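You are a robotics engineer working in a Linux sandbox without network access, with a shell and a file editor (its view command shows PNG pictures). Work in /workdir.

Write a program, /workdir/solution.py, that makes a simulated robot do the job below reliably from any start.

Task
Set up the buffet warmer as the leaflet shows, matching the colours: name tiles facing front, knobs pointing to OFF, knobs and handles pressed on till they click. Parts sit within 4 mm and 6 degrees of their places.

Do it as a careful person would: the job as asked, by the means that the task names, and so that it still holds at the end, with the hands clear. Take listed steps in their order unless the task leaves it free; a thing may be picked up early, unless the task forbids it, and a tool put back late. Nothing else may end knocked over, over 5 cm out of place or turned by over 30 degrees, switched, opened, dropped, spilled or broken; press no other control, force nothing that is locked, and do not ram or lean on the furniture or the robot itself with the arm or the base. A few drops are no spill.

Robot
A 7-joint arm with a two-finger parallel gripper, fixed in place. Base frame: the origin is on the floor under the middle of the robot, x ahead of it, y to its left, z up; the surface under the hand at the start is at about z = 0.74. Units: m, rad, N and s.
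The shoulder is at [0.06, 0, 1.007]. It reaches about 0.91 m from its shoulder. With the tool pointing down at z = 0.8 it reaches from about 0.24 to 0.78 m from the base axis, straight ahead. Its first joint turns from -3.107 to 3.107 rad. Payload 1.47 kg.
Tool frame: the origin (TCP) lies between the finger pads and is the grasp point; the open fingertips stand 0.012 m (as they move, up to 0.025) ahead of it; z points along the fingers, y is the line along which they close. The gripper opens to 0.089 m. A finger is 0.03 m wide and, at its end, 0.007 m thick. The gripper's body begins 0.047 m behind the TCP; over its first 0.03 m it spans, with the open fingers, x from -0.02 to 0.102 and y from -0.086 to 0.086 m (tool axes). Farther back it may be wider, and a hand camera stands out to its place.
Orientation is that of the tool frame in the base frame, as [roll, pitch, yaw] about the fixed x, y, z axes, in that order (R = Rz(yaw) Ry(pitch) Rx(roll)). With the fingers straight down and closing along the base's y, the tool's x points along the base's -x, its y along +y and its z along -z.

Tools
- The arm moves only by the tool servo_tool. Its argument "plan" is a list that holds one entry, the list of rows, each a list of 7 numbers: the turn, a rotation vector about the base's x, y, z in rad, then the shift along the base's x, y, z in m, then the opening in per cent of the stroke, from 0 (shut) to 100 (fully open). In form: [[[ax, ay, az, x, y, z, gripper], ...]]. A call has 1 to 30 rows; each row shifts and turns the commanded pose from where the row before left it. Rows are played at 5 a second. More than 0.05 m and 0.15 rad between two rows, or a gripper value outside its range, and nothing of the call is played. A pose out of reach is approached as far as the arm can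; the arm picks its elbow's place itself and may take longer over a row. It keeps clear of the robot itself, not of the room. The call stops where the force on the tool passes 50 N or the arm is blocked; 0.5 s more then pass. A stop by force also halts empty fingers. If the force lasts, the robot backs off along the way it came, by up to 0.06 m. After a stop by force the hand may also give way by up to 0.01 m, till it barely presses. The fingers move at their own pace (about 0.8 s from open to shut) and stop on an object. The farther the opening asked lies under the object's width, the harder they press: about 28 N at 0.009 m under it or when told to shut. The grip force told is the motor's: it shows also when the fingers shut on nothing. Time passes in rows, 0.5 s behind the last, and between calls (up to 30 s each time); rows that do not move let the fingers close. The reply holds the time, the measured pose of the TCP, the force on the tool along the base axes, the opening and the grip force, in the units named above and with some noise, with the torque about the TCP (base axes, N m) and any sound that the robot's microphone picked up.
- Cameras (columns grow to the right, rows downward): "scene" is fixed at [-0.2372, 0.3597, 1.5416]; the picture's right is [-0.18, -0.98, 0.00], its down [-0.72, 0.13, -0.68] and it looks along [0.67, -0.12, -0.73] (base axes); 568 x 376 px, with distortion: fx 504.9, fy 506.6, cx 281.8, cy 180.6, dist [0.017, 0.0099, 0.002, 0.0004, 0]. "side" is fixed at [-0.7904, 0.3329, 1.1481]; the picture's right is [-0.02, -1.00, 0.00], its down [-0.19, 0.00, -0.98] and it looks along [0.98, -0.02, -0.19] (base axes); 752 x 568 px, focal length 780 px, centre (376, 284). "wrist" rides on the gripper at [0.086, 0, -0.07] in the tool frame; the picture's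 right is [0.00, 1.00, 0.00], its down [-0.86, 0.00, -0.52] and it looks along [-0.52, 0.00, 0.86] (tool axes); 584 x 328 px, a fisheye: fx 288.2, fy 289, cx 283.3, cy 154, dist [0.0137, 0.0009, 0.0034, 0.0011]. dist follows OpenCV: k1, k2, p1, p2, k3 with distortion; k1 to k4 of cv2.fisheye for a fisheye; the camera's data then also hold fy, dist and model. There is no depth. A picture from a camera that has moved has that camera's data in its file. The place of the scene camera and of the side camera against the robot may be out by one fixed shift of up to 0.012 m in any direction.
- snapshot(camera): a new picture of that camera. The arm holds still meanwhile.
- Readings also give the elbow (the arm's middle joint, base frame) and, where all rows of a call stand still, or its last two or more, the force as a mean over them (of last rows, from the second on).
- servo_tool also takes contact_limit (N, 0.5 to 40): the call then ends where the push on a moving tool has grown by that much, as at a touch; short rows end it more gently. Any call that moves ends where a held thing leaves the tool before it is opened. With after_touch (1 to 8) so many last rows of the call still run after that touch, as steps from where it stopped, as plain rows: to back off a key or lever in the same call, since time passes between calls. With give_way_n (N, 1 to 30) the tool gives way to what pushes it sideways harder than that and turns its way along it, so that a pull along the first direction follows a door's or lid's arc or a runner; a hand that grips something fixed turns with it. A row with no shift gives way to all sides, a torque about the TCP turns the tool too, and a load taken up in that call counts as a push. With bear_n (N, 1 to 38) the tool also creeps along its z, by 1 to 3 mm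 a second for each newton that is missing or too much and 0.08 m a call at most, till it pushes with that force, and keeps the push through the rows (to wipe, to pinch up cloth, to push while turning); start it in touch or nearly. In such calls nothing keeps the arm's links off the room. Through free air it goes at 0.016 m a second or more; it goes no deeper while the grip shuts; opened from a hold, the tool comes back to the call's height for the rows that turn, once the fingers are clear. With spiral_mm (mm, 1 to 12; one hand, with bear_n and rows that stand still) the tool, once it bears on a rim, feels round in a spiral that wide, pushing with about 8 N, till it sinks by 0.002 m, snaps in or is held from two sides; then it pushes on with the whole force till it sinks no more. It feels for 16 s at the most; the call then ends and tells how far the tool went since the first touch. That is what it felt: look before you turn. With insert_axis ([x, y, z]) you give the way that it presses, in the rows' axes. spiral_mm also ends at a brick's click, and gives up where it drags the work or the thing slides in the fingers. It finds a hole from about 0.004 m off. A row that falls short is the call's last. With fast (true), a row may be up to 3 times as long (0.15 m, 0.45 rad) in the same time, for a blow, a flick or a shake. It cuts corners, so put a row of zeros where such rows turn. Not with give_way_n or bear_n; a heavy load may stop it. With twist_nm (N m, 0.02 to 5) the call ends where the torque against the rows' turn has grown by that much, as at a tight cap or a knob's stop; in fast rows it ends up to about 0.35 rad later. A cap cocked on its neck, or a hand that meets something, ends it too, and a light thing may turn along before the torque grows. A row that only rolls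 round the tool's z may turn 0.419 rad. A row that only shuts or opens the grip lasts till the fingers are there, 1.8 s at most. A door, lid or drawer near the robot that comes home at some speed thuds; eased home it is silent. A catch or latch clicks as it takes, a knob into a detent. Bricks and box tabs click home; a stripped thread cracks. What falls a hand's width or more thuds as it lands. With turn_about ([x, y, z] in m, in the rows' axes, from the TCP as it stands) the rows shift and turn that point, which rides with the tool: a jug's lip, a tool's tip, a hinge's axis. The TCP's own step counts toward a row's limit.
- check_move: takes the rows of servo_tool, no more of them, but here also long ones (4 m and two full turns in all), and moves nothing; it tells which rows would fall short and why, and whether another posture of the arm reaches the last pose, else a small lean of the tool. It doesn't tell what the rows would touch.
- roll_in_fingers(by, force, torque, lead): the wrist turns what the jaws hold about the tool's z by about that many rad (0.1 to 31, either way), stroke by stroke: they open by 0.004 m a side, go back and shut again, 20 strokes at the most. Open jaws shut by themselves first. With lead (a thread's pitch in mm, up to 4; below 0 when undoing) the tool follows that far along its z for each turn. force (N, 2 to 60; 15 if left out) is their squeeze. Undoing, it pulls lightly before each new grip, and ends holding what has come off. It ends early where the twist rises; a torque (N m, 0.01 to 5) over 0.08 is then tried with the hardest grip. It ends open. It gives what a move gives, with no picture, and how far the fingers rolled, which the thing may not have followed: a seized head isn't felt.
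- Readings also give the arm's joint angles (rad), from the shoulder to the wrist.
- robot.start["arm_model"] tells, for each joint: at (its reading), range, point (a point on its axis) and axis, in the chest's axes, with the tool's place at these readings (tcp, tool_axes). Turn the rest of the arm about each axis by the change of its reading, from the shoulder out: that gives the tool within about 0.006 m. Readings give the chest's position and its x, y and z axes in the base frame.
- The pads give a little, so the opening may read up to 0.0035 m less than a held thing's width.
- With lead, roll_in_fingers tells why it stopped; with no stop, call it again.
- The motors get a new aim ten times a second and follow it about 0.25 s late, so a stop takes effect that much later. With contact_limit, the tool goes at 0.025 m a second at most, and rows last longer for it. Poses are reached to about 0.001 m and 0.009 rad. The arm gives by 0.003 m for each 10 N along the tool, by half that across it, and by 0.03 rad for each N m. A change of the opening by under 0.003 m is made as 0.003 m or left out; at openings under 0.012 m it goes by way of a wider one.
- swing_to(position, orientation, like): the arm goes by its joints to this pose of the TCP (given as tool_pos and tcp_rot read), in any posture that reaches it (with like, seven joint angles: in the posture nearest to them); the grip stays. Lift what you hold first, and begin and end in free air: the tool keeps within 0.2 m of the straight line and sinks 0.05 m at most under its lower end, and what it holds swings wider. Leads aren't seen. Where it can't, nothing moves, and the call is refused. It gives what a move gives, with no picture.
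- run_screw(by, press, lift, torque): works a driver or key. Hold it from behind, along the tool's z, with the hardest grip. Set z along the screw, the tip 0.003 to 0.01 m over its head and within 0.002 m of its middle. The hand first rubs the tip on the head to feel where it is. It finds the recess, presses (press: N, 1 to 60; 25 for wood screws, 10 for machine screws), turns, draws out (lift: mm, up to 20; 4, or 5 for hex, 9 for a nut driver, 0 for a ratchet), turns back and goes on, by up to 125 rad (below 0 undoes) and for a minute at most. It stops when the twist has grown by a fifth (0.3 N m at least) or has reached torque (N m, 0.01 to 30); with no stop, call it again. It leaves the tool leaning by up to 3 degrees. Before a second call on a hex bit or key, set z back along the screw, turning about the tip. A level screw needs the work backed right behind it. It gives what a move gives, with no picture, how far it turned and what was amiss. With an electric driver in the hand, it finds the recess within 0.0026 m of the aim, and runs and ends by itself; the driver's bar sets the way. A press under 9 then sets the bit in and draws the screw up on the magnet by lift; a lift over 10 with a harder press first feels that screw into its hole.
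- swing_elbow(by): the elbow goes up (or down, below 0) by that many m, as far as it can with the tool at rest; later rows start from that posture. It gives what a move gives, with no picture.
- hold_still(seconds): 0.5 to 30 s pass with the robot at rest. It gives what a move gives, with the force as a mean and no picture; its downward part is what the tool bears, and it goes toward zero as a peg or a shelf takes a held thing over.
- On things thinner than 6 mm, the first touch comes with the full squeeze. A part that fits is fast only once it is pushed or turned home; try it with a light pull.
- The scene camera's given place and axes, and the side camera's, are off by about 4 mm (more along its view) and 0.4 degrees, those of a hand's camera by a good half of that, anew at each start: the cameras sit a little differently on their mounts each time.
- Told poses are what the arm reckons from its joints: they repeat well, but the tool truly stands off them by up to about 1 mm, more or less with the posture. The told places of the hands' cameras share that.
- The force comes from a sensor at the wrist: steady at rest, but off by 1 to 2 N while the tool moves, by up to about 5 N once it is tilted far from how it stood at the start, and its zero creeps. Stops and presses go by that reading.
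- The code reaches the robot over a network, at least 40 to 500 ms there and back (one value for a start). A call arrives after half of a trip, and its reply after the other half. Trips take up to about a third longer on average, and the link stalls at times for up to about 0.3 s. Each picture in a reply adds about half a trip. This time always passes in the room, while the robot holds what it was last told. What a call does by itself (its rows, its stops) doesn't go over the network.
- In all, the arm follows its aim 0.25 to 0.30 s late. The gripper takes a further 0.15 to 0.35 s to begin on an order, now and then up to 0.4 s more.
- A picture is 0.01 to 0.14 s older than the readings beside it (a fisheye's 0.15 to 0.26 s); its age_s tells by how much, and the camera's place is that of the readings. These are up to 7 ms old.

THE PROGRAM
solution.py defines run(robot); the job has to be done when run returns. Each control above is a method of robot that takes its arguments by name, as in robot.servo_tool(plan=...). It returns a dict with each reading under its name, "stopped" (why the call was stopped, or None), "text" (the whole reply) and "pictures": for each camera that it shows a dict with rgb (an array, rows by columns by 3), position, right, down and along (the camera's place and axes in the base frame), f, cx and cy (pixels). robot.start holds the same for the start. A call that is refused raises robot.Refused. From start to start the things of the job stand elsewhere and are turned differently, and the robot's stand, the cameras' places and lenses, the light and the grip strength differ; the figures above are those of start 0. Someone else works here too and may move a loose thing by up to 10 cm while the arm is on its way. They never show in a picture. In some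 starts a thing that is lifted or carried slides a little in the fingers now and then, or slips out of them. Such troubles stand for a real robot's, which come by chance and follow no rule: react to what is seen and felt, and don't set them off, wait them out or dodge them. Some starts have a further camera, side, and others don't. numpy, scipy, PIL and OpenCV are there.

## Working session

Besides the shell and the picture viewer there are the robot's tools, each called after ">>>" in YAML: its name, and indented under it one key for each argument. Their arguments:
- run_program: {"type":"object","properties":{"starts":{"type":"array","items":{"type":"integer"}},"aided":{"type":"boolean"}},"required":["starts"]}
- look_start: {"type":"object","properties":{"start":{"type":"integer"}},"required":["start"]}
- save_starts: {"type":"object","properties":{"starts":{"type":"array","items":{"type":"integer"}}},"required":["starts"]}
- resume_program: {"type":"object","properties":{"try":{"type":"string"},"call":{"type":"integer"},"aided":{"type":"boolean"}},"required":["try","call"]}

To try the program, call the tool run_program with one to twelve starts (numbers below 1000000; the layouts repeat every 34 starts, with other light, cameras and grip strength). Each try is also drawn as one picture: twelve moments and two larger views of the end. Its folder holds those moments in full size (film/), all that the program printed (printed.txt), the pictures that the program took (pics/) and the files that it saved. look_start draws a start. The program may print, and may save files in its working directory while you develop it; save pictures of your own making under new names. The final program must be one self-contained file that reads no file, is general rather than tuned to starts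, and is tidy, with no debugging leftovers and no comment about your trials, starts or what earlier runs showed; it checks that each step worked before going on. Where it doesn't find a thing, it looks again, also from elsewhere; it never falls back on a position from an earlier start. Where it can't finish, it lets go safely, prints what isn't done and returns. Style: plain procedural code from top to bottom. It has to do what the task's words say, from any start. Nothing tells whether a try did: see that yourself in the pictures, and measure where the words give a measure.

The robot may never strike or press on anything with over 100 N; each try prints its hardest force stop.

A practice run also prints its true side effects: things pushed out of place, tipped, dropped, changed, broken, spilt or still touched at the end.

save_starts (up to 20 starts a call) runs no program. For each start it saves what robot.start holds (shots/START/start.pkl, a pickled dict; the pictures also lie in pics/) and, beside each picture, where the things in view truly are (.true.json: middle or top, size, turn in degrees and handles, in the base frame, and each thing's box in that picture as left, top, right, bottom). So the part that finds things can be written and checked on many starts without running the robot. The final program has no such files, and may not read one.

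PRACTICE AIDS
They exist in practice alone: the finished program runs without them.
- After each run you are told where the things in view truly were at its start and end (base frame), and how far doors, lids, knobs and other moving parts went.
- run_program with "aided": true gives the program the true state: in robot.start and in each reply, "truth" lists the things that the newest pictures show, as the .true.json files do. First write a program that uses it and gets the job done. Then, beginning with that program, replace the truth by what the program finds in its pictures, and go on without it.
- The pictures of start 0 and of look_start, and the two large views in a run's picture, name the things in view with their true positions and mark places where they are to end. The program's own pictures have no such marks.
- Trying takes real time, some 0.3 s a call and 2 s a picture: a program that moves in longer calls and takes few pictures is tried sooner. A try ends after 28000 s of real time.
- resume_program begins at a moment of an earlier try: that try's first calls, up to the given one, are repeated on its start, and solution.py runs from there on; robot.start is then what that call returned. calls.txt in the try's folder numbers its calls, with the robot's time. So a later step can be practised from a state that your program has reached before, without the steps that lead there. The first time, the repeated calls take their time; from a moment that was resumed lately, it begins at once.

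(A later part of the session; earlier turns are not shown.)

```bash
cd /workdir && cat dev/mshow.py dev/t81.py; cat dev/hooks.py
```

```text
# mshow.py zoom scale cols run:v,v run:v,v ... (n prefix: no outline)
from show import *
m=lib(); z,sc,cols=int(sys.argv[1]),float(sys.argv[2]),int(sys.argv[3]); ims=[]
for arg in sys.argv[4:]:
    run,vs=arg.split(':'); V=load(m,run)
    for k in vs.split(','):
        bare=k[0]=='n'; k=int(k.lstrip('n')); v=ready(m,V[k]); T=[]
        for kind,col,P0,P in v.fits:
            c=[t for t in v.things if t.kind==kind and t.colour==col]
            h=[x for x in c if x.is_held]
            t=h[0] if h else min(c,key=lambda t:np.linalg.norm(t.pose[:3,3]-P0[:3,3])) if c else m.new_thing(kind,P,col)
            t.pose=P
            if not any(t is x for x in T): T.append(t)
        im=overlay(m,v,[] if bare else T,sc)
        if z:
            c=m.project(v,m.carry(T[0].pose,m.part_points(T[0].kind)).mean(0)) if T else np.array([283,200])
            o=(np.clip(c-z/2,0,[584-z,328-z])*sc).astype(int); n=int(z*sc)-1; im=im[o[1]:o[1]+n,o[0]:o[0]+n].copy()
        cv2.putText(im,run.split('start')[-1]+':%d'%k,(3,14),0,.5,(255,255,0),1); ims.append(im)
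sheet(ims,cols=cols)
from t78 import *
# replay LOCATE events
def events(spec):
    for arg in spec:
        run,ks=arg.split(':'); V=load(m,run); txt=open(f'/workdir/runs/{run}/log.txt').read()
        for k in ks.split(','):
            k=int(k); x=re.search(r'v%d LOCATE (\w+) (\w+)'%k,txt); views=[ready(m,v) for v in V[k-3:k+1]]; scene(views[-1])
            kind,col,P0,P=[f for f in V[k].fits if f[0]==x[1]][-1]
            p=min([t for t in S.things if t.kind==kind and t.colour==col],key=lambda t:np.linalg.norm(t.pose[:3,3]-P0[:3,3])); p.pose=P0; p.fallen=True
            yield run[-2:]+':%d'%k,p,views
if __name__=='__main__':
  ims=[]; ff=m.fit_freely
  for name,p,views in events(sys.argv[2:]):
    it=iter(views); m.look=lambda *a,**k:next(it); res=[]
    def fit_freely(*a): res.append(ff(*a)); return res[-1]
    m.fit_freely=fit_freely; ok=m.locate(p); X=p.pose; out=[]
    for e in res[0][:4]:
        p.pose=e[2]; out.append('%.0f %.2f t%.0f'%(e[0],e[1],np.degrees(np.arccos(np.clip(e[2][2,2],-1,1)))))
    p.pose=X; print(name,p.kind,ok,np.round(m.carry(np.linalg.inv(S.warmer.pose),m.middle(p))*1e3,1),'t%.0f'%np.degrees(np.arccos(np.clip(X[2,2],-1,1))),'y',(X[:3,1]@S.warmer.pose[:3,:3]).round(1),'|',' | '.join(out),flush=True)
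    for v in views[::1]:
        im=overlay(m,v,[p] if ok else [],1.3); z=120; o=(np.clip(m.project(v,m.middle(p))-z/2,0,[584-z,328-z])*1.3).astype(int); im=im[o[1]:o[1]+155,o[0]:o[0]+155].copy(); cv2.putText(im,name,(3,14),0,.45,(255,255,0),1); ims.append(im)
  np.save('/tmp/%s.npy'%sys.argv[1],ims)


import pickle,re,os
np.set_printoptions(precision=1,suppress=True,linewidth=190)
_LOG=open('log.txt','w',buffering=1); _N=[0]; _V=[]
def log(*a): print(*a,file=_LOG)
_print=print
def print(*a,**k):
    if 'file' not in k: _print(*a,file=_LOG)
    _print(*a,**k)
def rel(T,F=None):
    X=np.linalg.inv(S.warmer.pose if F is None else F)@T
    return '%s r%s'%(X[:3,3]*1e3,np.degrees(Rotation.from_matrix(X[:3,:3]).as_rotvec()))
_play=play
def play(rows,**o):
    a=S.tool; r=_play(rows,**o); _N[0]+=1
    if o and o.get('contact_limit') not in (2.5,3,6,9) and o.get('bear_n') not in(2,) or r['stopped'] and o.get('contact_limit') not in(2.5,3) or 'heard' in r['text'] or len(rows)==2 and S.opening==0 and not np.any(rows):
        extra=[l for l in r['text'].split('\n') if not re.match(r'(time_s|tool_pos|tcp_rot|force:|moment|finger_gap|grip_force|joint angles|elbow|chest|joints allow|mean force|stopped in|truth)',l)]
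        log('    t%.0f play'%r['time_s'],o,'asked',np.sum(rows,0)[3:]*1e3,'went',(S.tool[:3,3]-a[:3,3])*1e3,'F',S.force,'gap %.1f'%(S.gap*1e3),'|',(r['stopped'] or '')[:60],' '.join(extra)[:260])
    return r
_fit=fit; _QUIET=False; _LAST=[]
def fit(thing,views,*a,**k):
    P=thing.pose; s=_fit(thing,views,*a,**k)
    if _QUIET: _LAST.append(s); return s
    if len(views)<3 and getattr(S,'leaflet',None) is not None:
        F=S.tool if thing is S.held else S.warmer.pose; d,t=difference(P,thing.pose)
        log('    v%d fit %s %.2f'%(len(_V)-1,thing.kind,s),'d',d@F[:3,:3]*1e3,'t',np.degrees(t@F[:3,:3]),'in hand' if thing is S.held else rel(thing.pose))
        if _V: _V[-1].fits.append((thing.kind,thing.colour,P,thing.pose))
    return s
_snapshot=snapshot
def snapshot(camera='wrist'):
    v=_snapshot(camera)
    c=SimpleNamespace(**{k:x for k,x in vars(v).items() if k not in('smooth','paint','lit','open','fingers')})
    c.things=[SimpleNamespace(**vars(t),is_held=t is S.held) for t in S.things]; c.mount_error=S.mount_error; c.fits=[]; c.held=None if S.held is None else (S.held.kind,S.in_hand); _V.append(c)
    return v
def save_views(): pickle.dump((_V,S.mount),open('views.pkl','wb'))
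class _Robot:
    def __init__(s,r): s.r=r
    def __getattr__(s,k): return getattr(s.r,k)
    def swing_to(s,**k):
        a=S.joints; q=np.array(k['like'])
        try: r=s.r.swing_to(**k)
        except s.r.Refused as e: log('    swing refused',a,q,np.array(k['position'])*1e3,str(e)[:200]); raise
        if abs(np.array(r['joint angles'])-q).max()>.3: log('    swing ended in',np.array(r['joint angles']),'wanted',q)
        return r
_note=note; _TRUE={}
def note(r):
    S.reply=r; _note(r)
    for t in r.get('truth') or []:
        L=_TRUE.setdefault(t['name'],[]); c=np.array(t['centre'])
        if np.linalg.norm(c-S.tool[:3,3])<.11 and S.gap<.05 and S.opening==0: continue
        if not any(np.linalg.norm(c-x)<.004 for x in L):
            if r['time_s']>70 or L and not any(k in t['name'] for k in('knob','lid')): log('    t%.0f NEWPOS'%r['time_s'],t['name'],c*1e3,'tilt',t['tilt'],'yaw',t['yaw'],'tool',S.tool[:3,3]*1e3,'was',[x*1e3 for x in L[-3:] if np.linalg.norm(c-x)<.15])
            L.append(c)
    return r
def true_of(part,r=None):
    T=(r or S.reply).get('truth') or []
    T=[t for t in T if part.kind==t['name'].split()[-1] and (part.colour is None or part.colour in t['name'])]
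    if not T: return None
    mid=carry(part.pose,np.array([0,-.0225*(part.kind=='warmer'),dict(knob=10,crock=38,lid=23.5,tile=22,spoon=64,warmer=43)[part.kind]/1e3]))
    t=min(T,key=lambda t:np.linalg.norm(t['centre']-mid))
    return t,np.array(t['centre'])-mid,(t['yaw']-np.degrees(heading(part.pose[:,0]))+180)%360-180
def versus(part,tag,F):
    x=true_of(part)
    if x: log('      TRUE %s-est'%tag,x[1]@F[:3,:3]*1e3,'yaw %.1f tilt'%x[2],x[0]['tilt'])
_mih=measure_in_hand
def measure_in_hand(view):
    r=_mih(view); log('      slid',(S.in_hand[:3,3]-S.as_gripped[:3,3])*1e3); play([np.zeros(6)]) if 'truth' in S.reply else 0; versus(S.held,'in hand',S.tool); return r
_take=take
def take(plan,view):
    p=plan.part; log('t%.0f TAKE'%S.reply['time_s'],p.kind,p.colour,'cost %.1f'%plan.cost,'w%.0f'%(plan.grip.width*1e3),'grip z',plan.grip.tool[:3,2],'x',plan.grip.tool[:3,0],'at',rel(p.pose),plan.stations[0].back); return _take(plan,view)
_put=put
def put(place):
    p=S.held
    try: _put(place)
    finally:
        if S.held is None and 'truth' in S.reply:
            play([np.zeros(6)]); X=p.pose; p.pose=S.warmer.pose@place; versus(p,'placed',S.warmer.pose); p.pose=X
_td=touch_down
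def touch_down(goal):
    _td(goal); W=S.warmer.pose[:3,:3]; X=np.linalg.inv(S.warmer.pose)@S.tool@S.in_hand
    log('      above %.1f'%((S.tool[2,3]-goal[2,3])*1e3),'at',X[:2,3]*1e3,'%.1f'%np.degrees(heading(X[:,0])),'F',S.force@W,'off',(difference(goal,S.tool)[0]@W)[:2]*1e3,'gap %.1f'%(S.gap*1e3))
_lp=learn_parts
def learn_parts(views):
    _lp(views); log('t%.0f known'%S.reply['time_s'],len(S.things),'mount',rel(S.mount_error,np.eye(4)))
_bf=best_fit
def best_fit(thing,views,starts,*o):
    global _QUIET
    if _QUIET or len(starts)==1: return _bf(thing,views,starts,*o)
    _QUIET=True; s=_bf(thing,views,starts,*o); _QUIET=False; d,t=difference(starts[0],thing.pose); F=S.warmer.pose
    log('    v%d fit %s %.2f'%(len(_V)-1,thing.kind,s),'d',d@F[:3,:3]*1e3,'t',np.degrees(t@F[:3,:3]),rel(thing.pose),np.array(_LAST)*100); _LAST.clear()
    _V[-1].fits.append((thing.kind,thing.colour,starts[0],thing.pose)); return s
_shows=shows
def shows(part,view):
    r=_shows(part,view); log('      shows %.2f'%r); return r
_cs=check_seat
def check_seat(part,seat,views):
    global _QUIET
    _QUIET=True; _LAST.clear(); ok=False; n=len(_V)
    try: _cs(part,seat,views); ok=True
    finally:
        _QUIET=False; X=part.pose; s=max(_LAST[:9 if part.kind in LONG else 1]); _LAST.clear(); _V[n-1].fits.append((part.kind,part.colour,seat,X))
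        log('    v%d SITS'%(n-1),part.kind,part.colour,ok,'%.2f'%s,(middle(part)-middle(new_thing(part.kind,seat)))@S.warmer.pose[:3,:3]*1e3,np.degrees(difference(seat,X)[1])@S.warmer.pose[:3,:3])
_ff=fit_freely
def fit_freely(part,views,starts):
    global _QUIET
    q=_QUIET; _QUIET=True; n=len(_LAST); r=_ff(part,views,starts); _QUIET=q; del _LAST[n:]
    log('    v%d FREE'%(len(_V)-1),part.kind,'; '.join('%.0f %.2f %s'%(a,b,rel(c)) for a,b,c in r[:2])); return r
_loc=locate
def locate(part):
    P=part.pose; r=_loc(part); _V[-1].fits.append((part.kind,part.colour,P,part.pose))
    log('t%.0f v%d LOCATE'%(S.reply['time_s'],len(_V)-1),part.kind,part.colour,r,rel(part.pose),'tilt %.0f'%np.degrees(np.arccos(np.clip(part.pose[2,2],-1,1))))
    if 'truth' in S.reply and part.kind!='handle': play([np.zeros(6)]); versus(part,'located',S.warmer.pose)
    return r
_se=search
def search(lost):
    log('t%.0f v%d SEARCH'%(S.reply['time_s'],len(_V)),lost.kind,lost.colour,'fallen',lost.fallen,rel(lost.pose)); return _se(lost)
_ps=plan_stopover
def plan_stopover(part,targets):
    import time; t=time.time(); r=_ps(part,targets); log('    STOPOVER',part.kind,'%.0fs'%(time.time()-t),r and (rel(r.stations[1].part),'cost %.1f'%r.cost)); return r
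_rp=read_pointer
def read_pointer(k,views):
    P=k.pose; r=_rp(k,views)
    if k.pose[2,3]>.76: log('      pointer',r,'%.1f'%np.degrees(difference(P,k.pose)[1][2]))
    return r
_run=run
def run(robot):
    try: _run(_Robot(robot))
    finally: save_views()
def restore(robot,run,k):
    """state of the program at view k of a run"""
    V,mount=pickle.load(open('/workdir/runs/%s/views.pkl'%run,'rb')); v=V[k]
    st=pickle.load(open('/workdir/shots/%d/start.pkl'%(int(run.split('start')[1])%34),'rb'))
    S.robot=_Robot(robot); S.clicked=False; S.held=None; S.lost=None; load_arm(robot.start if 'arm_model' in robot.start else st)
    S.mount,S.mount_error,S.white,S.things=mount,v.mount_error,v.white,v.things
    S.opening=0 if v.held else 100*min(v.gap/STROKE,1)
    for t in S.things:
        if t.kind=='warmer': S.warmer=t
        if t.kind=='table': S.table_top=t; S.back=t.pose[:3,1]
        if t.kind=='leaflet': S.leaflet=t
        if t.is_held: S.held=t
        del t.is_held; t.fallen=getattr(t,'fallen',False)
    S.frame=S.warmer.pose@spin(np.pi*(S.warmer.pose[:2,1]@S.warmer.pose[:2,3]<0))
    if v.held:
        S.in_hand=S.as_gripped=v.held[1]; S.grip=SimpleNamespace(tool=np.linalg.inv(S.in_hand),width=v.gap,cost=0,loose=0); S.gripped_gap=v.gap; S.taken_from=None
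    r=_note(S.robot.servo_tool(plan=[[[0.]*6+[S.opening]]])); S.reply=r
    return v
```

```bash
cd /workdir/dev && python mshow.py 130 2.4 4 032_start31:n138,138,n139,n140,n141,n142,142,145 032_start62:n98,98,n99,n100,n101,n102,102,105 && cat ../src/a_head.py | sed -n 15,148p; sed -n 100,170p ../src/f_survey.py
```

```text
from scipy.ndimage import maximum_filter
from scipy.spatial.transform import Rotation

UP = np.array([0.0, 0.0, 1.0])
TABLE_HEIGHT = 0.74
STROKE = 0.089

S = SimpleNamespace()  # all that the program knows of the robot and the table


class Failed(Exception):
    """A step did not work; the message says why."""


class NoWay(Failed):
    """The arm cannot get somewhere without touching something."""


# ---------------------------------------------------------------- shapes

# Solids are (form, centre, half sizes) in mm, in the frame of their thing: origin under its middle, x to the
# right, y to the back, z up, as it stands on the finished warmer.
WELLS = (-125, 0, 125)
SHAPES = {
    "warmer": [("box", (0, -32, 12.5), (215, 94, 12.5)), ("box", (0, -94, 16), (215, 32.5, 16))]
              + [("box", (0, y, 38), (215, 20, 38)) for y in (-42, 42)]
              + [("box", (x, 0, 38), (half, 62, 38)) for x, half in ((-192, 23), (-62.5, 18.5), (62.5, 18.5), (192, 23))]
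              + [("box", (x - 27, -95, 39), (27, 8, 7)) for x in WELLS]
              + [("box", (x, 72, 56), (11, 10, 20)) for x in WELLS]
              + [("disc", (x + 30, -95, 38), (3, 3, 6)) for x in WELLS]
              + [("disc", (x, y, 81), (4, 4, 5)) for x in (-200, 200) for y in (-36, 36)],
    "handle": [("box", (0, 0, 40), (45, 8.5, 8))] + [("disc", (x, 0, 16), (9.5, 9.5, 16)) for x in (-36, 36)],
    "knob": [("disc", (0, 0, 10), (15, 15, 10))],
    "crock": [("disc", (0, 0, 38), (48, 48, 38))],
    "lid": [("disc", (0, 0, 13), (49.5, 49.5, 2)), ("disc", (0, 0, 39), (14.5, 14.5, 8)),
            ("disc", (0, 0, 23), (9, 9, 8)), ("disc", (0, 0, 8), (41, 41, 8))],
    "tile": [("box", (0, 0, 22), (22, 3, 22))],
    "spoon": [("box", (0, 0, 42), (6, 3, 42)), ("bowl", (0, 0, 104), (17, 3.5, 24))],
    "tile rack": [("box", (0, 0, -6), (38, 23, 6)), ("box", (0, 0, 7), (27, 8, 7))],
    "spoon rack": [("box", (0, 0, -6), (31, 23, 6)), ("box", (0, 0, 15), (11, 8, 15))],
    "leaflet": [("box", (0, 65, 151), (212, 65, 152))],
    "table": [("box", (0, 0, -500), (2000, 2000, 500)), ("box", (0, 740, 0), (2000, 500, 2000))],  # with the wall
    "unseen": [("box", (0, 0, 70), (2000, 2000, 70))],
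}

LONG = ("handle", "tile", "spoon")  # the parts whose outline tells how they are turned
CLICKING = ("handle", "knob")

# What a camera sees of each thing: (paint, heights at which it is searched for, radius of its edges, solids).
# The paint "own" is the thing's colour.
COLOURS = ("yellow", "red", "green")
PAINTS = (*COLOURS, "light", "dark", "grey", "slate", "wood")
LOOKS = {
    "warmer": [("dark", (75,), 0, [("disc", (x, 0, 75.7), (49.2, 49.2, 0)) for x in WELLS]),
               ("light", (75,), 0, [("box", (0, 0, 75.7), (215, 62, 0))])],
    "handle": [("slate", (44,), 2.5, [("box", (0, 0, 39.9), (44.9, 8.5, 7.8))]
                + [("disc", (x, 0, z), (r, r, h)) for x in (-36, 36) for z, r, h in ((7, 9.6, 7), (24, 8.6, 15))])],
    "knob": [("light", (20,), 0, [("disc", (0, 0, 20.3), (14, 14, 0))]),
             ("grey", (), 2, [("disc", (0, 0, 10.1), (15, 15, 10.1))])],
    "crock": [("own", (76,), 0, [("disc", (0, 0, z), (r, r, h))
                                  for z, r, h in ((70.3, 48, 6), (48, 46.5, 17), (16, 44.5, 16))]),
              ("light", (76,), 0, [("disc", (0, 0, 76.3), (43.5, 43.5, 0))])],
    "lid": [("light", (12,), 0, [("disc", (0, 0, 11.5), (49.5, 49.5, 0.6))]),
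            ("dark", (45,), 1, [("disc", (0, 0, 38.6), (14.4, 14.4, 8.2)), ("disc", (0, 0, 26), (10.6, 10.6, 9))])],
    "tile": [("own", (24, 39), 0.5, SHAPES["tile"])],
    "spoon": [("own", (60, 104), 0, [("box", (0, 0, 42), (5.9, 1.7, 42)), ("bowl", (0, -2.7, 104.2), (17, 1.8, 24)),
                                     ("bowl", (0, -0.5, 104.2), (13, 3.8, 18))])],
    "leaflet": [("light", (6,), 0, [("box", (0, 0, 151), (212, 0.5, 152))])],
    "table": [("wood", (0,), 0, [("box", (0, 0, 0), (619, 235, 0))])],
}


# ---------------------------------------------------------------- poses

def unit(v):
    return v / (np.linalg.norm(v, axis=-1, keepdims=True) + 1e-12)


def pose(position=(0, 0, 0), turn=(0, 0, 0)):
    """The pose at a position, turned by a rotation vector."""
    T = np.eye(4)
    T[:3, :3] = cv2.Rodrigues(np.array(turn, float))[0]
    T[:3, 3] = position
    return T


def spin(angle):
    return pose(turn=(0, 0, angle))


def frame(position, z, x):
    """The pose whose z axis is z and whose x axis is as near to x as it can be."""
    z = unit(np.array(z, float))
    x = unit(x - z * np.dot(x, z))
    T = pose(position)
    T[:3, :3] = np.column_stack([x, np.cross(z, x), z])
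    return T


def shifted(T, step):
    return pose(step) @ T


def carry(T, points):
    return points @ T[:3, :3].T + T[:3, 3]


def difference(A, B):
    """The shift and the turn (base axes) that lead from pose A to pose B."""
    return B[:3, 3] - A[:3, 3], Rotation.from_matrix(B[:3, :3] @ A[:3, :3].T).as_rotvec()


def between(A, B, share):
    step, turn = difference(A, B)
    T = pose(turn=turn * share) @ A
    T[:3, 3] = A[:3, 3] + step * share
    return T


def heading(v):
    return np.arctan2(v[1], v[0])


def new_thing(kind, where, colour=None):
    return SimpleNamespace(kind=kind, pose=where, colour=colour, place=None, racked=False, fallen=False)


def name(kind, colour):
    return f"the {colour} {kind}" if colour else f"a {kind}"


def shapes_of(thing):
    return SHAPES[thing.kind] + (SHAPES[thing.kind + " rack"] if thing.racked else [])

        part.pose, other = sorted(ends, key=lambda end: -(sights @ end[:3, 2]).max())
        if not read_pointer(part, views):
            part.pose = other
    lay_flat(part)
    return True


def find_fallen(part, area):
    """Search an area for a part that may lie anyhow, with a close look at the likeliest spots. Returns if it is found."""
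    starts, tried = tumbled(part, area)[:20], []
    for level in area, new_area(S.warmer.pose @ pose((0, 0, 0.076)), (0.215, 0.062), area.views):
        for rest, turns in RESTS[part.kind]:
            starts += [where for where, _ in islice(candidates(part.kind, part.colour, level, rest, turns), 3)]
    others, part.racked, part.fallen = [thing for thing in S.things if thing is not part], False, True
    for _, _, part.pose in fit_freely(part, area.views, starts):
        if len(tried) < 3 and all(np.linalg.norm(middle(part) - spot) > 0.05 for spot in tried):
            tried.append(middle(part))
            S.things = [*others, part]
            if locate(part):
                return True
    S.things = others
    return False


def search(lost):
    """Look for a lost part: around where it last was, then all over the table."""
    spot, count = np.r_[lost.pose[:2, 3], TABLE_HEIGHT], len(parts_of(lost.kind, lost.colour))
    for centre, half_sizes in (frame(spot, UP, S.frame[:3, 0]), (0.22, 0.22)), (S.table_top.pose, (0.63, 0.27)):
        known, S.things = S.things, [*S.things, new_thing("unseen", pose((0, 0, TABLE_HEIGHT)))]
        try:
            if centre is S.table_top.pose:
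                views = survey(np.random.uniform(-0.08, 0.08))
            else:
                views = [look(spot + x * S.frame[:3, 0], 0.33, lean) for x, lean in ((0, 0.1), (-0.07, 0.4), (0.07, -0.2))]
        finally:
            S.things = known
        if not lost.fallen:
            find_missing(new_area(centre, half_sizes, views))
        if len(parts_of(lost.kind, lost.colour)) > count or find_fallen(lost, new_area(centre, half_sizes, views, 0.004)):
            S.lost = None
            return
    raise Failed(f"{name(lost.kind, lost.colour)} was not found")


def check_warmer():
    """Measure the warmer again, in case it has been shifted; what sits on it goes with it."""
    known = S.warmer.pose
    views = [look(carry(known, np.array([x, 0, 0.076])), 0.33, 0.2) for x in (-0.1, 0.1)]
    if fit(S.warmer, views, (0.01, 0.01, 0, 0, 0, 0.04), (12, 6, 3, 2)) < 0.45:
        found, _ = find_fixture("warmer", new_area(known, (0.35, 0.22), views, 0.006), STANDING, (-0.5, 0.5))
        if best_fit(S.warmer, views, (known, found.pose), (0.005, 0.005, 0, 0, 0, 0.02), (6, 3, 2)) < 0.3:
            S.warmer.pose = known
    for part in S.things:
        if part.place is not None:
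            part.pose = S.warmer.pose @ np.linalg.inv(known) @ part.pose


def parts_of(kind, colour):
    return [thing for thing in S.things if (thing.kind, thing.colour) == (kind, colour)]


def begin(robot):
    S.robot, S.opening, S.white, S.mount_error = robot, 100, None, np.eye(4)
    S.things, S.held, S.lost, S.clicked = [], None, None, False
    note(robot.start)
    load_arm(robot.start)
    pictures = robot.start["pictures"]
    S.mount = np.linalg.inv(S.tool) @ camera_pose(pictures["wrist"])
    views = [new_view(pictures["wrist"], True), new_view(pictures["scene"], False)]
    S.white = views[0].white
    return views
```

View /workdir/view/a.png

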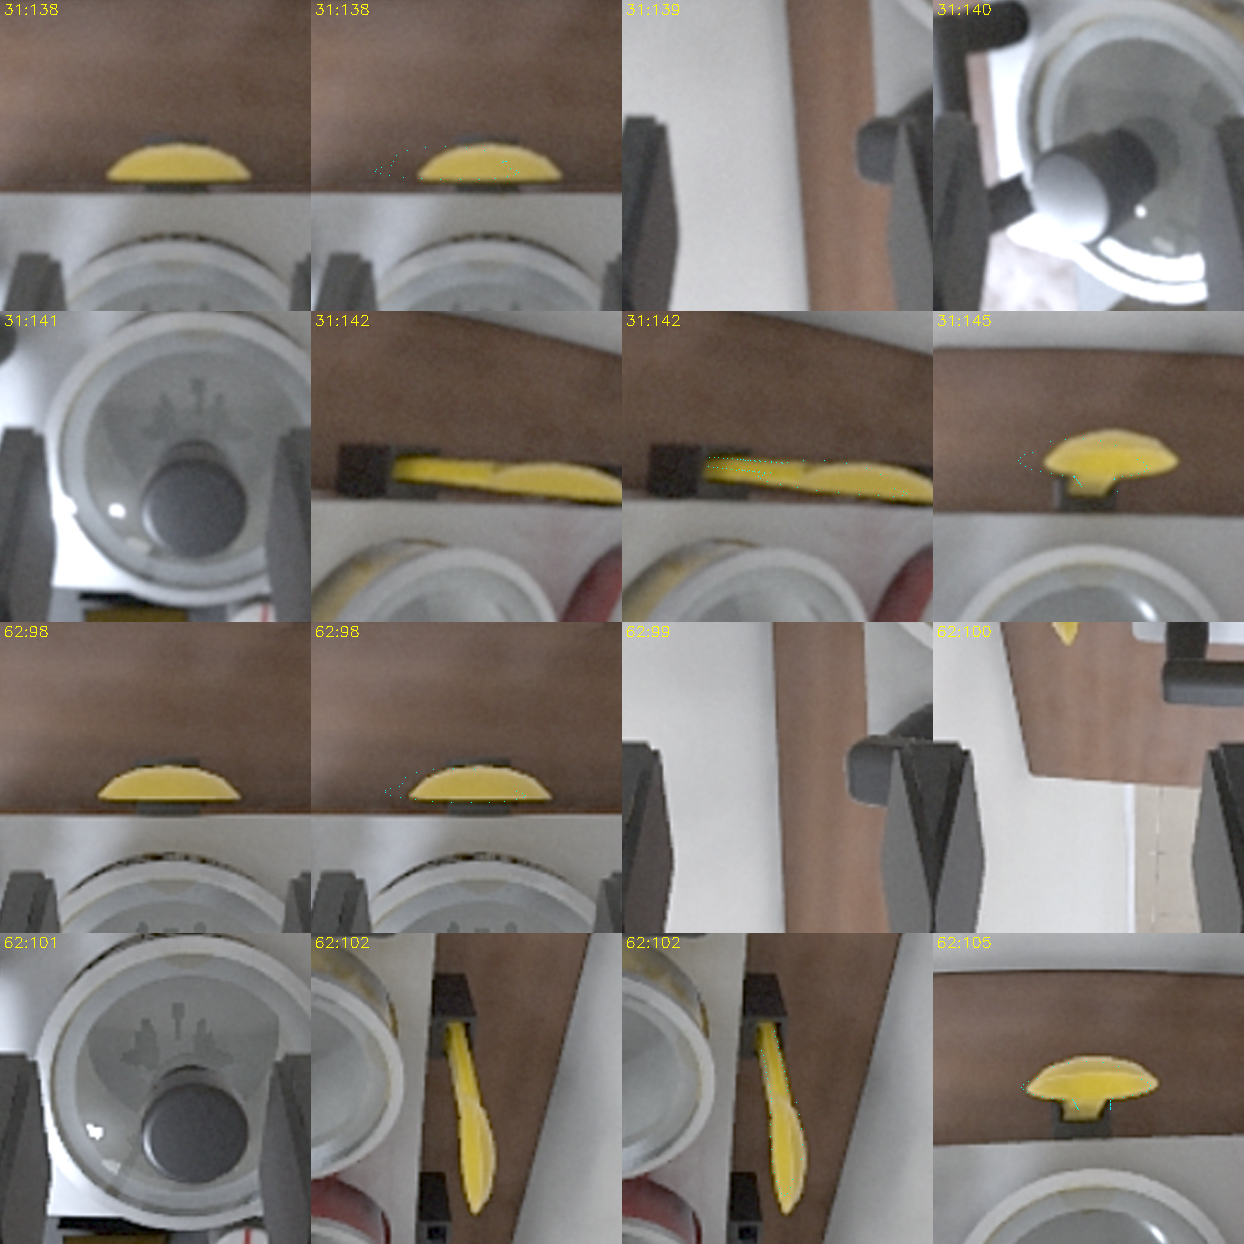

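```bash
cd /workdir && sed -n 1,103p src/f_survey.py; grep -n "def core_points" -A12 src/b_arm.py;  grep -n "def lose" -B1 -A22 src/b_arm.py
```

```text
# ---------------------------------------------------------------- getting to know the table

PARTS = ([("crock", colour, 1) for colour in COLOURS] + [("lid", None, 3)]
         + [(kind, colour, 1) for kind in ("spoon", "tile") for colour in COLOURS]
         + [("handle", None, 2), ("knob", None, 3)])


def locate_warmer(views):
    """Find the warmer roughly, in the first pictures or else from above."""
    for attempt in range(6):
        areas = [new_area(pose((0.4, 0, TABLE_HEIGHT)), (0.6, 0.9), [view], 0.007) for view in views]
        warmer, merit = max((find_fixture("warmer", area, STANDING, (0, np.pi)) for area in areas), key=lambda e: e[1])
        if merit > 0.85:
            return warmer
        S.back = spin((0.8, 0, -0.8, 0.4, -0.4, 1.2)[attempt])[:3, 0]
        views = [look(0.4 * S.back + TABLE_HEIGHT * UP, 0.45, lean=0.3), snapshot("scene")]
    raise Failed("the warmer was not found")


def survey(shift=0.0):
    """Pictures of the whole table from above."""
    spots = [(-0.36, -0.02, 0.15), (-0.1, -0.02, 0.15), (0.2, -0.02, 0.2), (0.48, -0.05, 0.45),
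             (0.42, -0.2, 0.1), (0.18, -0.22, 0.3), (0.03, -0.22, -0.25), (-0.12, -0.22, 0.3), (-0.33, -0.2, 0)]
    return [look(carry(S.frame, np.array([x + shift, y, 0])), 0.43, lean) for x, y, lean in spots]


def learn_scene(views):
    """Find the warmer, the table and the leaflet, and calibrate the hand camera. Returns the survey's pictures."""
    unseen = new_thing("unseen", pose((0, 0, TABLE_HEIGHT + 0.1)))
    S.things = [unseen]
    S.warmer = warmer = locate_warmer(views)
    S.frame = warmer.pose @ spin(np.pi * (warmer.pose[:2, 1] @ warmer.pose[:2, 3] < 0))
    S.back = S.frame[:3, 1]
    S.table_top = new_thing("table", S.frame @ pose((0, -0.15, 0)))
    S.things += [warmer, S.table_top]
    views = survey()
    fit(warmer, views, (0.02, 0.02, 0, 0, 0, 0.1), (16, 8, 4))
    fit(warmer, views, (0.005, 0.005, 0, 0, 0, 0.02), (6, 3, 2), calibrate=True)
    table, _ = find_fixture("table", new_area(S.frame @ pose((0.2, -0.1, 0)), (0.85, 0.42), views, 0.006),
                            STANDING, (-0.25, 0.25))
    S.table_top.pose = table.pose
    S.back = table.pose[:3, 1]
    S.leaflet, _ = find_fixture("leaflet", new_area(table.pose @ pose((0, -0.04, 0)), (0.65, 0.19), views, 0.006),
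                                pose(turn=(-0.52, 0, 0)), (-0.2, 0.2))
    S.things.append(S.leaflet)
    unseen.pose = pose((0, 0, TABLE_HEIGHT))
    views += [look(warmer.pose[:3, 3] + 0.076 * UP, 0.3, 0.25, roll) for roll in (1.3, -1.3)]
    if fit(warmer, views, (0.005, 0.005, 0, 0, 0, 0.02), (4, 2, 2), calibrate=True) < 0.5:
        raise Failed("the warmer does not show clearly")
    panel = np.array([(x, y, 0.032) for x in np.linspace(-0.2, 0.2, 21) for y in (-0.11, -0.12)])
    either_way = warmer.pose, warmer.pose @ spin(np.pi)
    warmer.pose = max(either_way, key=lambda T: paint_at("dark", carry(T, panel), views).mean())
    return views


def find_missing(area):
    """Search an area for all parts that are not known. Returns whether all are known now."""
    complete = True
    for kind, colour, count in PARTS:
        count -= len(parts_of(kind, colour))
        if count and len(find_parts(kind, colour, area, count)) < count:
            complete = False
    return complete


def learn_parts(views):
    """Find all loose parts; where some are missing, look again from elsewhere."""
    for shift in (0.09, -0.07, None):
        if find_missing(new_area(S.table_top.pose, (0.63, 0.25), views)) or shift is None:
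            break
        views = survey(shift)
    S.things = [thing for thing in S.things if thing.kind != "unseen"]


def locate(part):
    """Look at a part from four sides to find out how it lies. Returns whether it shows there."""
    centre, expected = middle(part), part.pose
    facing = heading(expected[:3, 1 if abs(expected[2, 2]) > 0.9 else 2])
    views = []
    for turn in range(4):
        with suppress(NoWay):
            views.append(look(centre, 0.21, 0.6, np.pi, part, spin(facing + turn * np.pi / 2)[:3, 0]))
    if len(views) < 2:
        return False
    area = new_area(pose(np.r_[centre[:2], TABLE_HEIGHT]), (0.1, 0.1), views, 0.003)
    found = fit_freely(part, views, [expected, *tumbled(part, area)[:12]])
    part.pose = found[0][2] if found else expected
    if not found:
        return False
    if part.kind == "spoon":
        sides = sorted((part.pose, part.pose @ spin(np.pi)), key=lambda side: -side[:3, 1] @ expected[:3, 1])
        best_fit(part, views, sides, (0.002, 0.002, 0.002, 0.03, 0.03, 0.1), (3, 2, 2), part.pose)
    if part.kind == "tile":
        read_name(part, views, expected)
    if part.kind == "knob":
        ends = part.pose, part.pose @ pose((0, 0, 0.02), (np.pi, 0, 0))
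        sights = unit(np.array([eye(view)[:3, 3] for view in views]) - centre)
        part.pose, other = sorted(ends, key=lambda end: -(sights @ end[:3, 2]).max())
        if not read_pointer(part, views):
            part.pose = other
    lay_flat(part)
145:def core_points(kind):
146-    return np.array([centre for _, centre, _ in SHAPES[kind]]) / 1000
147-
148-
149-def middle(part):
150-    points = carry(part.pose, part_points(part.kind))
151-    return (points.min(0) + points.max(0)) / 2
152-
153-
154-def solids(bodies):
155-    """Arrays that describe the solids of some bodies, each given as (pose, shapes)."""
156-    rows = [(where @ pose(np.array(centre) / 1000), np.array(half) / 1000, form == "disc", form == "bowl")
157-            for where, shapes in bodies for form, centre, half in shapes]
287-
288:def lose(part, why):
289-    """Forget a part that is not where it should be, and give up the step; the search for it begins where it last was.
290-
291-    A rack may have been moved as a whole, so what else is known of it is forgotten too.
292-    """
293-    with_it = ((part.kind, True), (part.kind + " rack", False)) if part.racked else ()
294-    S.things = [thing for thing in S.things if thing is not part and (thing.kind, thing.racked) not in with_it]
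295-    S.held, S.lost = None, part
296-    raise Failed(why)
297-
298-
299-def check_grip():
300-    if S.held is not None:
301-        S.held.pose = S.tool @ S.in_hand
302-        S.held.fallen |= S.gap < S.grip.width / 2  # it has turned in the fingers, or left them
303-        if S.gap < 0.002:
304-            lose(S.held, "it is not in the fingers")
305-
306-
307-def arrived(reply):
308-    check_grip()
309-    if reply["stopped"]:
310-        raise Failed("the arm was stopped on its way: " + reply["stopped"])
```

```bash
cd /workdir && for s in 32 59; do echo == $s; grep -v "^      above" runs/032_start$s/log.txt | sed -n '/DROP/,$p' | cut -c1-200 | head -32; done; echo == 108; grep -v "^      above" runs/032_start108/log.txt | sed -n '/DROP/,$p' | cut -c1-200 | head -40
```

```text
== 32
    DROP handle None at [  76.6 -115.2  155.8] r[   0.9    0.5 -148.2]
    t124 play {} asked [0. 0. 0.] went [-0.8  1.4 -0.2] F [-0.1  0.  -0.3] gap 24.5 |  heard: thud
a handle: it is not in the fingers
t127 v13 SEARCH handle None fallen True [  75.2 -114.7  155.7] r[   0.9    0.5 -148.1]
    v15 FREE handle 22 0.30 [ 105.9 -213.9   17.5] r[ 26.  123.8 113.7]; 21 0.36 [  34.4 -189.5   10.5] r[ 89.6  -3.4 -21.1]
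    v19 FREE handle 26 0.26 [ 105.8 -213.7   23.7] r[ 25.6 131.9 103.6]
t172 v19 LOCATE handle None True [ 105.8 -213.7   21.9] r[ 25.6 131.9 103.6] tilt 104
    STOPOVER handle 6s ('[-47.    0.   85.5] r[ 69.3 -69.3 -69.3]', 'cost 3.6')
    v20 fit handle 0.34 d [ 0.8 -0.3  0. ] t [ 0.   0.  -0.4] [ 106.5 -213.9   21.9] r[ 26.1 131.7 103.4] [34.3 32.1 33.5 30.4 11.5 18.8 18. ]
      shows 0.44
    STOPOVER handle 4s ('[-47.    0.   85.5] r[ 69.3 -69.3 -69.3]', 'cost 3.6')
t186 TAKE handle None cost 3.6 w16 grip z [-0.2 -1.   0. ] x [-1.   0.2  0. ] at [ 106.5 -213.9   21.9] r[ 26.1 131.7 103.4] [ 0.4  0.5 -0.   1.8 -0.1  1.2  1.6]
    v21 fit handle 0.24 d [ 0.3 -0.6  0. ] t [0.  0.  1.6] [ 106.8 -214.5   21.9] r[ 24.3 132.7 104.1] [24.2 24.3 23.9 13.1 21.7 11.8 14.8]
      shows 0.12
a handle: it is not where it was
t196 v22 SEARCH handle None fallen True [ 106.8 -214.5   21.9] r[ 24.3 132.7 104.1]
    v24 FREE handle 76 0.54 [  32.  -184.3    9. ] r[ 80.2  -2.1 -10. ]; 40 0.34 [ 104.6 -212.6   12.3] r[ 23.  125.8 109.9]
    v28 FREE handle 85 0.45 [  31.9 -185.    10.3] r[74.7 -4.7 -5.4]
t244 v28 LOCATE handle None True [  31.9 -185.     9.4] r[74.7 -4.7 -5.4] tilt 75
    STOPOVER handle 19s None
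    v29 fit handle 0.16 d [11.3  1.1  0. ] t [ 0.  0. -3.] [  41.8 -183.2    0. ] r[ 0.   0.  -1.3] [ 4.4  2.7 17.3  5.4 18.9  4.3 18.3]
      shows 0.13
a handle: it is not where it was
t274 v30 SEARCH handle None fallen False [  41.8 -183.2    0. ] r[ 0.   0.  -1.3]
    v32 FREE handle 15 0.26 [ 106.  -215.    13.7] r[ 21.7 117.8 117.6]; 1 0.25 [-89.8  -3.7  86.4] r[ 71.  -70.6 -67.5]
    v36 FREE handle 
t318 v36 LOCATE handle None False [ 106.  -215.    13.7] r[ 21.7 117.8 117.6] tilt 90
    v40 FREE handle 
t344 v40 LOCATE handle None False [-89.8  -3.7  86.4] r[ 71.  -70.6 -67.5] tilt 92
    v49 FREE handle 38 0.29 [  11.  -228.    -3.5] r[  1.5  23.  170.8]; 38 0.26 [ 105.8 -213.7   14.5] r[ 22.8 123.1 111.6]
    v53 FREE handle 
t442 v53 LOCATE handle None False [  11.  -228.    -3.5] r[  1.5  23.  170.8] tilt 15
== 59
    DROP handle None at [  86.2 -125.3  152.4] r[-0.1  1.5  1.7]
    t124 play {} asked [0. 0. 0.] went [ 0.   0.  -0.2] F [0.1 0.  0.2] gap 24.3 |  heard: thud
a handle: it is not in the fingers
t127 v13 SEARCH handle None fallen True [  86.2 -125.3  152.2] r[-0.1  1.5  1.7]
    v15 FREE handle 
    v24 FREE handle 17 0.29 [ 481.7 -174.    10.4] r[49.5 93.9 90.2]
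    v28 FREE handle 
t235 v28 LOCATE handle None False [ 481.7 -174.    10.4] r[49.5 93.9 90.2] tilt 91
a handle: a handle was not found
t235 v29 SEARCH handle None fallen True [ 481.7 -174.    10.4] r[49.5 93.9 90.2]
    v31 FREE handle 11 0.28 [ 343.6 -128.1   11.9] r[ 79.4 -57.2 -55.1]; 5 0.49 [-109.2  -12.8   83. ] r[74.5 33.7 40.7]
    v35 FREE handle 
t284 v35 LOCATE handle None False [ 343.6 -128.1   11.9] r[ 79.4 -57.2 -55.1] tilt 93
    v39 FREE handle 
t323 v39 LOCATE handle None False [-109.2  -12.8   83. ] r[74.5 33.7 40.7] tilt 80
    v43 FREE handle 
t362 v43 LOCATE handle None False [-43.4 -48.9  87.6] r[ 18.7 125.7 117.5] tilt 94
    v52 FREE handle 25 0.30 [614.4 -51.1  71.7] r[   6.  -134.6  -10.5]; 11 0.25 [ 481.3 -172.1   12.9] r[48.4 99.  91.2]
    v54 FREE handle 
t447 v54 LOCATE handle None False [614.4 -51.1  71.7] r[   6.  -134.6  -10.5] tilt 134
    v58 FREE handle 
t473 v58 LOCATE handle None False [ 481.3 -172.1   12.9] r[48.4 99.  91.2] tilt 94
a handle: a handle was not found
t473 v59 SEARCH handle None fallen True [ 481.3 -172.1   12.9] r[48.4 99.  91.2]
    v61 FREE handle 
    v70 FREE handle 
a handle: a handle was not found
GAVE UP handle None 
stopped: dev gave up
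not done: a handle, a handle, a knob, a knob, a knob, the yellow crock, the red crock, the green crock, a lid, a lid, a lid, the yellow tile, the red tile, the green tile, the yellow spoon, the red sp
== 108
    DROP knob None at [-174.9 -167.6   92.2] r[ 34.6  44.7 -57.8]
    t329 NEWPOS white heat knob [460. 349. 755.] tilt 87 yaw 132.0 tool [470.  265.6 852.9] was [array([425., 310., 750.]), array([466., 255., 750.])]
      TRUE placed-est [  11.1 -101.8  -31.9] yaw 58.2 tilt 0
a knob: it is not in the fingers
t332 v22 SEARCH knob None fallen True [-175.1 -167.5   92.2] r[ 34.5  44.8 -57.7]
    v24 FREE knob 39 0.51 [-225.6 -128.9    6.2] r[ 30.8   5.4 -22.6]; 37 0.50 [-226.  -130.5    6.2] r[ 19.1 -26.6 114.5]
    v28 FREE knob 43 0.37 [-224.8 -135.3    6.1] r[16.8 -7.6 34.7]; 43 0.37 [-224.1 -136.4    5.1] r[ 16.6   1.9 -51.2]
t371 v28 LOCATE knob None True [-225.2 -138.4    5.6] r[ 0.3 -0.  -6.9] tilt 0
      TRUE located-est [-2.2 -1.2 -0.5] yaw -176.9 tilt 87
    v29 fit knob 0.29 d [ 0.3 -1.8  0. ] t [ 0. -0.  0.] [-224.8 -140.1    5.6] r[ 0.3 -0.  -6.9]
      shows 0.32
t393 TAKE knob None cost 3.4 w30 grip z [-0.   0.2 -1. ] x [ 0.3 -1.  -0.2] at [-224.8 -140.1    5.6] r[  0.1  -0.4 127.7] [0.7 0.5 0.  1.7 0.1 1.1 0.5]
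    v30 fit knob 0.21 d [-0.5  0.3  0. ] t [ 0. -0.  0.] [-225.3 -139.9    5.6] r[  0.1  -0.4 127.7]
      shows 0.26
    t409 play {} asked [0. 0. 0.] went [0.1 0.1 0.1] F [-0.1  0.6  0.3] gap 33.7 |  
    v31 fit knob 0.30 d [-0.3 -0.  -0.2] t [-0.  -0.1 -0. ] in hand
      slid [ 1.8 -0.  11.6]
      TRUE in hand-est [  5.5   2.1 -11.8] yaw 26.5 tilt 85
    v31 fit warmer 0.75 d [ 0.8 -0.6  0.1] t [0. 0. 0.] [ 0. -0.  0.] r[ 0.  0. -0.]
a knob: it does not go into its seat
    v33 fit warmer 0.80 d [0.  0.4 0. ] t [ 0.   0.  -0.1] [ 0. -0.  0.] r[ 0.  0. -0.]
    v34 fit knob 0.23 d [0.1 0.  0. ] t [ 0. -0.  0.] in hand
      slid [ 1.8 -0.   9.9]
      TRUE in hand-est [  6.    1.4 -12.1] yaw 35.2 tilt 83
    v34 fit warmer 0.70 d [ 0.8 -0.3  0.2] t [0. 0. 0.] [ 0. -0.  0.] r[0. 0. 0.]
    t1028 play {'bear_n': 8, 'insert_axis': [0, 0, -1]} asked [0. 0. 0.] went [ 0.3  0.3 -0.3] F [-3.5 -1.   8. ] gap 29.6 |  
    t1030 play {'bear_n': 13, 'insert_axis': [0, 0, -1]} asked [-0.6 -0.2  0. ] went [ 0.1  0.3 -0.8] F [-5.8 -1.5 14.4] gap 29.6 |  
    t1032 play {'bear_n': 17, 'insert_axis': [0, 0, -1]} asked [-0.9 -0.3  0. ] went [-0.1  0.2 -0.2] F [-5.7 -1.8 17.8] gap 29.6 |  
    t1034 play {'bear_n': 21, 'insert_axis': [0, 0, -1]} asked [-0.9 -0.3  0. ] went [-0.1  0.8 -1.9] F [-3.4  0.6 16.9] gap 29.2 |  
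    t1036 play {'bear_n': 25, 'insert_axis': [0, 0, -1]} asked [-0.6  0.   0. ] went [ 0.5  0.7 -3.9] F [-5.7  0.4 24.5] gap 28.7 |  
    t1039 NEWPOS white heat knob [575. 276. 787.] tilt 87 yaw -22.0 tool [581.  284.2 800.7] was [array([466., 255., 750.]), array([523., 208., 750.]), array([460., 349., 755.])]
    t1043 play {} asked [0. 0. 0.] went [0. 0. 0.] F [0.  0.6 0.2] gap 0.0 |  
    t1050 play {'bear_n': 10, 'insert_axis': [0, 0, -1]} asked [0. 0. 0.] went [ 1.2  0.4 -3.3] F [-3.  -1.6 10.3] gap 0.0 |  
    t1052 play {'bear_n': 16, 'insert_axis': [0, 0, -1]} asked [-0.5 -0.4  0. ] went [0. 0. 0.] F [-5.  -1.4 15.7] gap 0.0 |  
    t1054 play {'bear_n': 22, 'insert_axis': [0, 0, -1]} asked [-0.7 -0.3  0. ] went [-0.1  0.  -0.1] F [-6.5 -2.9 22.6] gap 0.0 |  
    t1056 play {'bear_n': 28, 'insert_axis': [0, 0, -1]} asked [-1.  -0.6  0. ] went [ 0.  -0.1  0. ] F [-8.3 -3.2 28.1] gap 0.0 |  
    t1058 play {'bear_n': 36, 'insert_axis': [0, 0, -1]} asked [-1.2 -0.6  0. ] went [0. 0. 0.] F [-10.7  -3.7  35.1] gap 0.0 |  
      TRUE placed-est [  0.8 -17.1   5. ] yaw 22.3 tilt 87
a knob: it does not click
    v36 fit warmer 0.91 d [-0.4  0.2  0. ] t [0.  0.  0.1] [ 0. -0.  0.] r[0. 0. 0.]
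```

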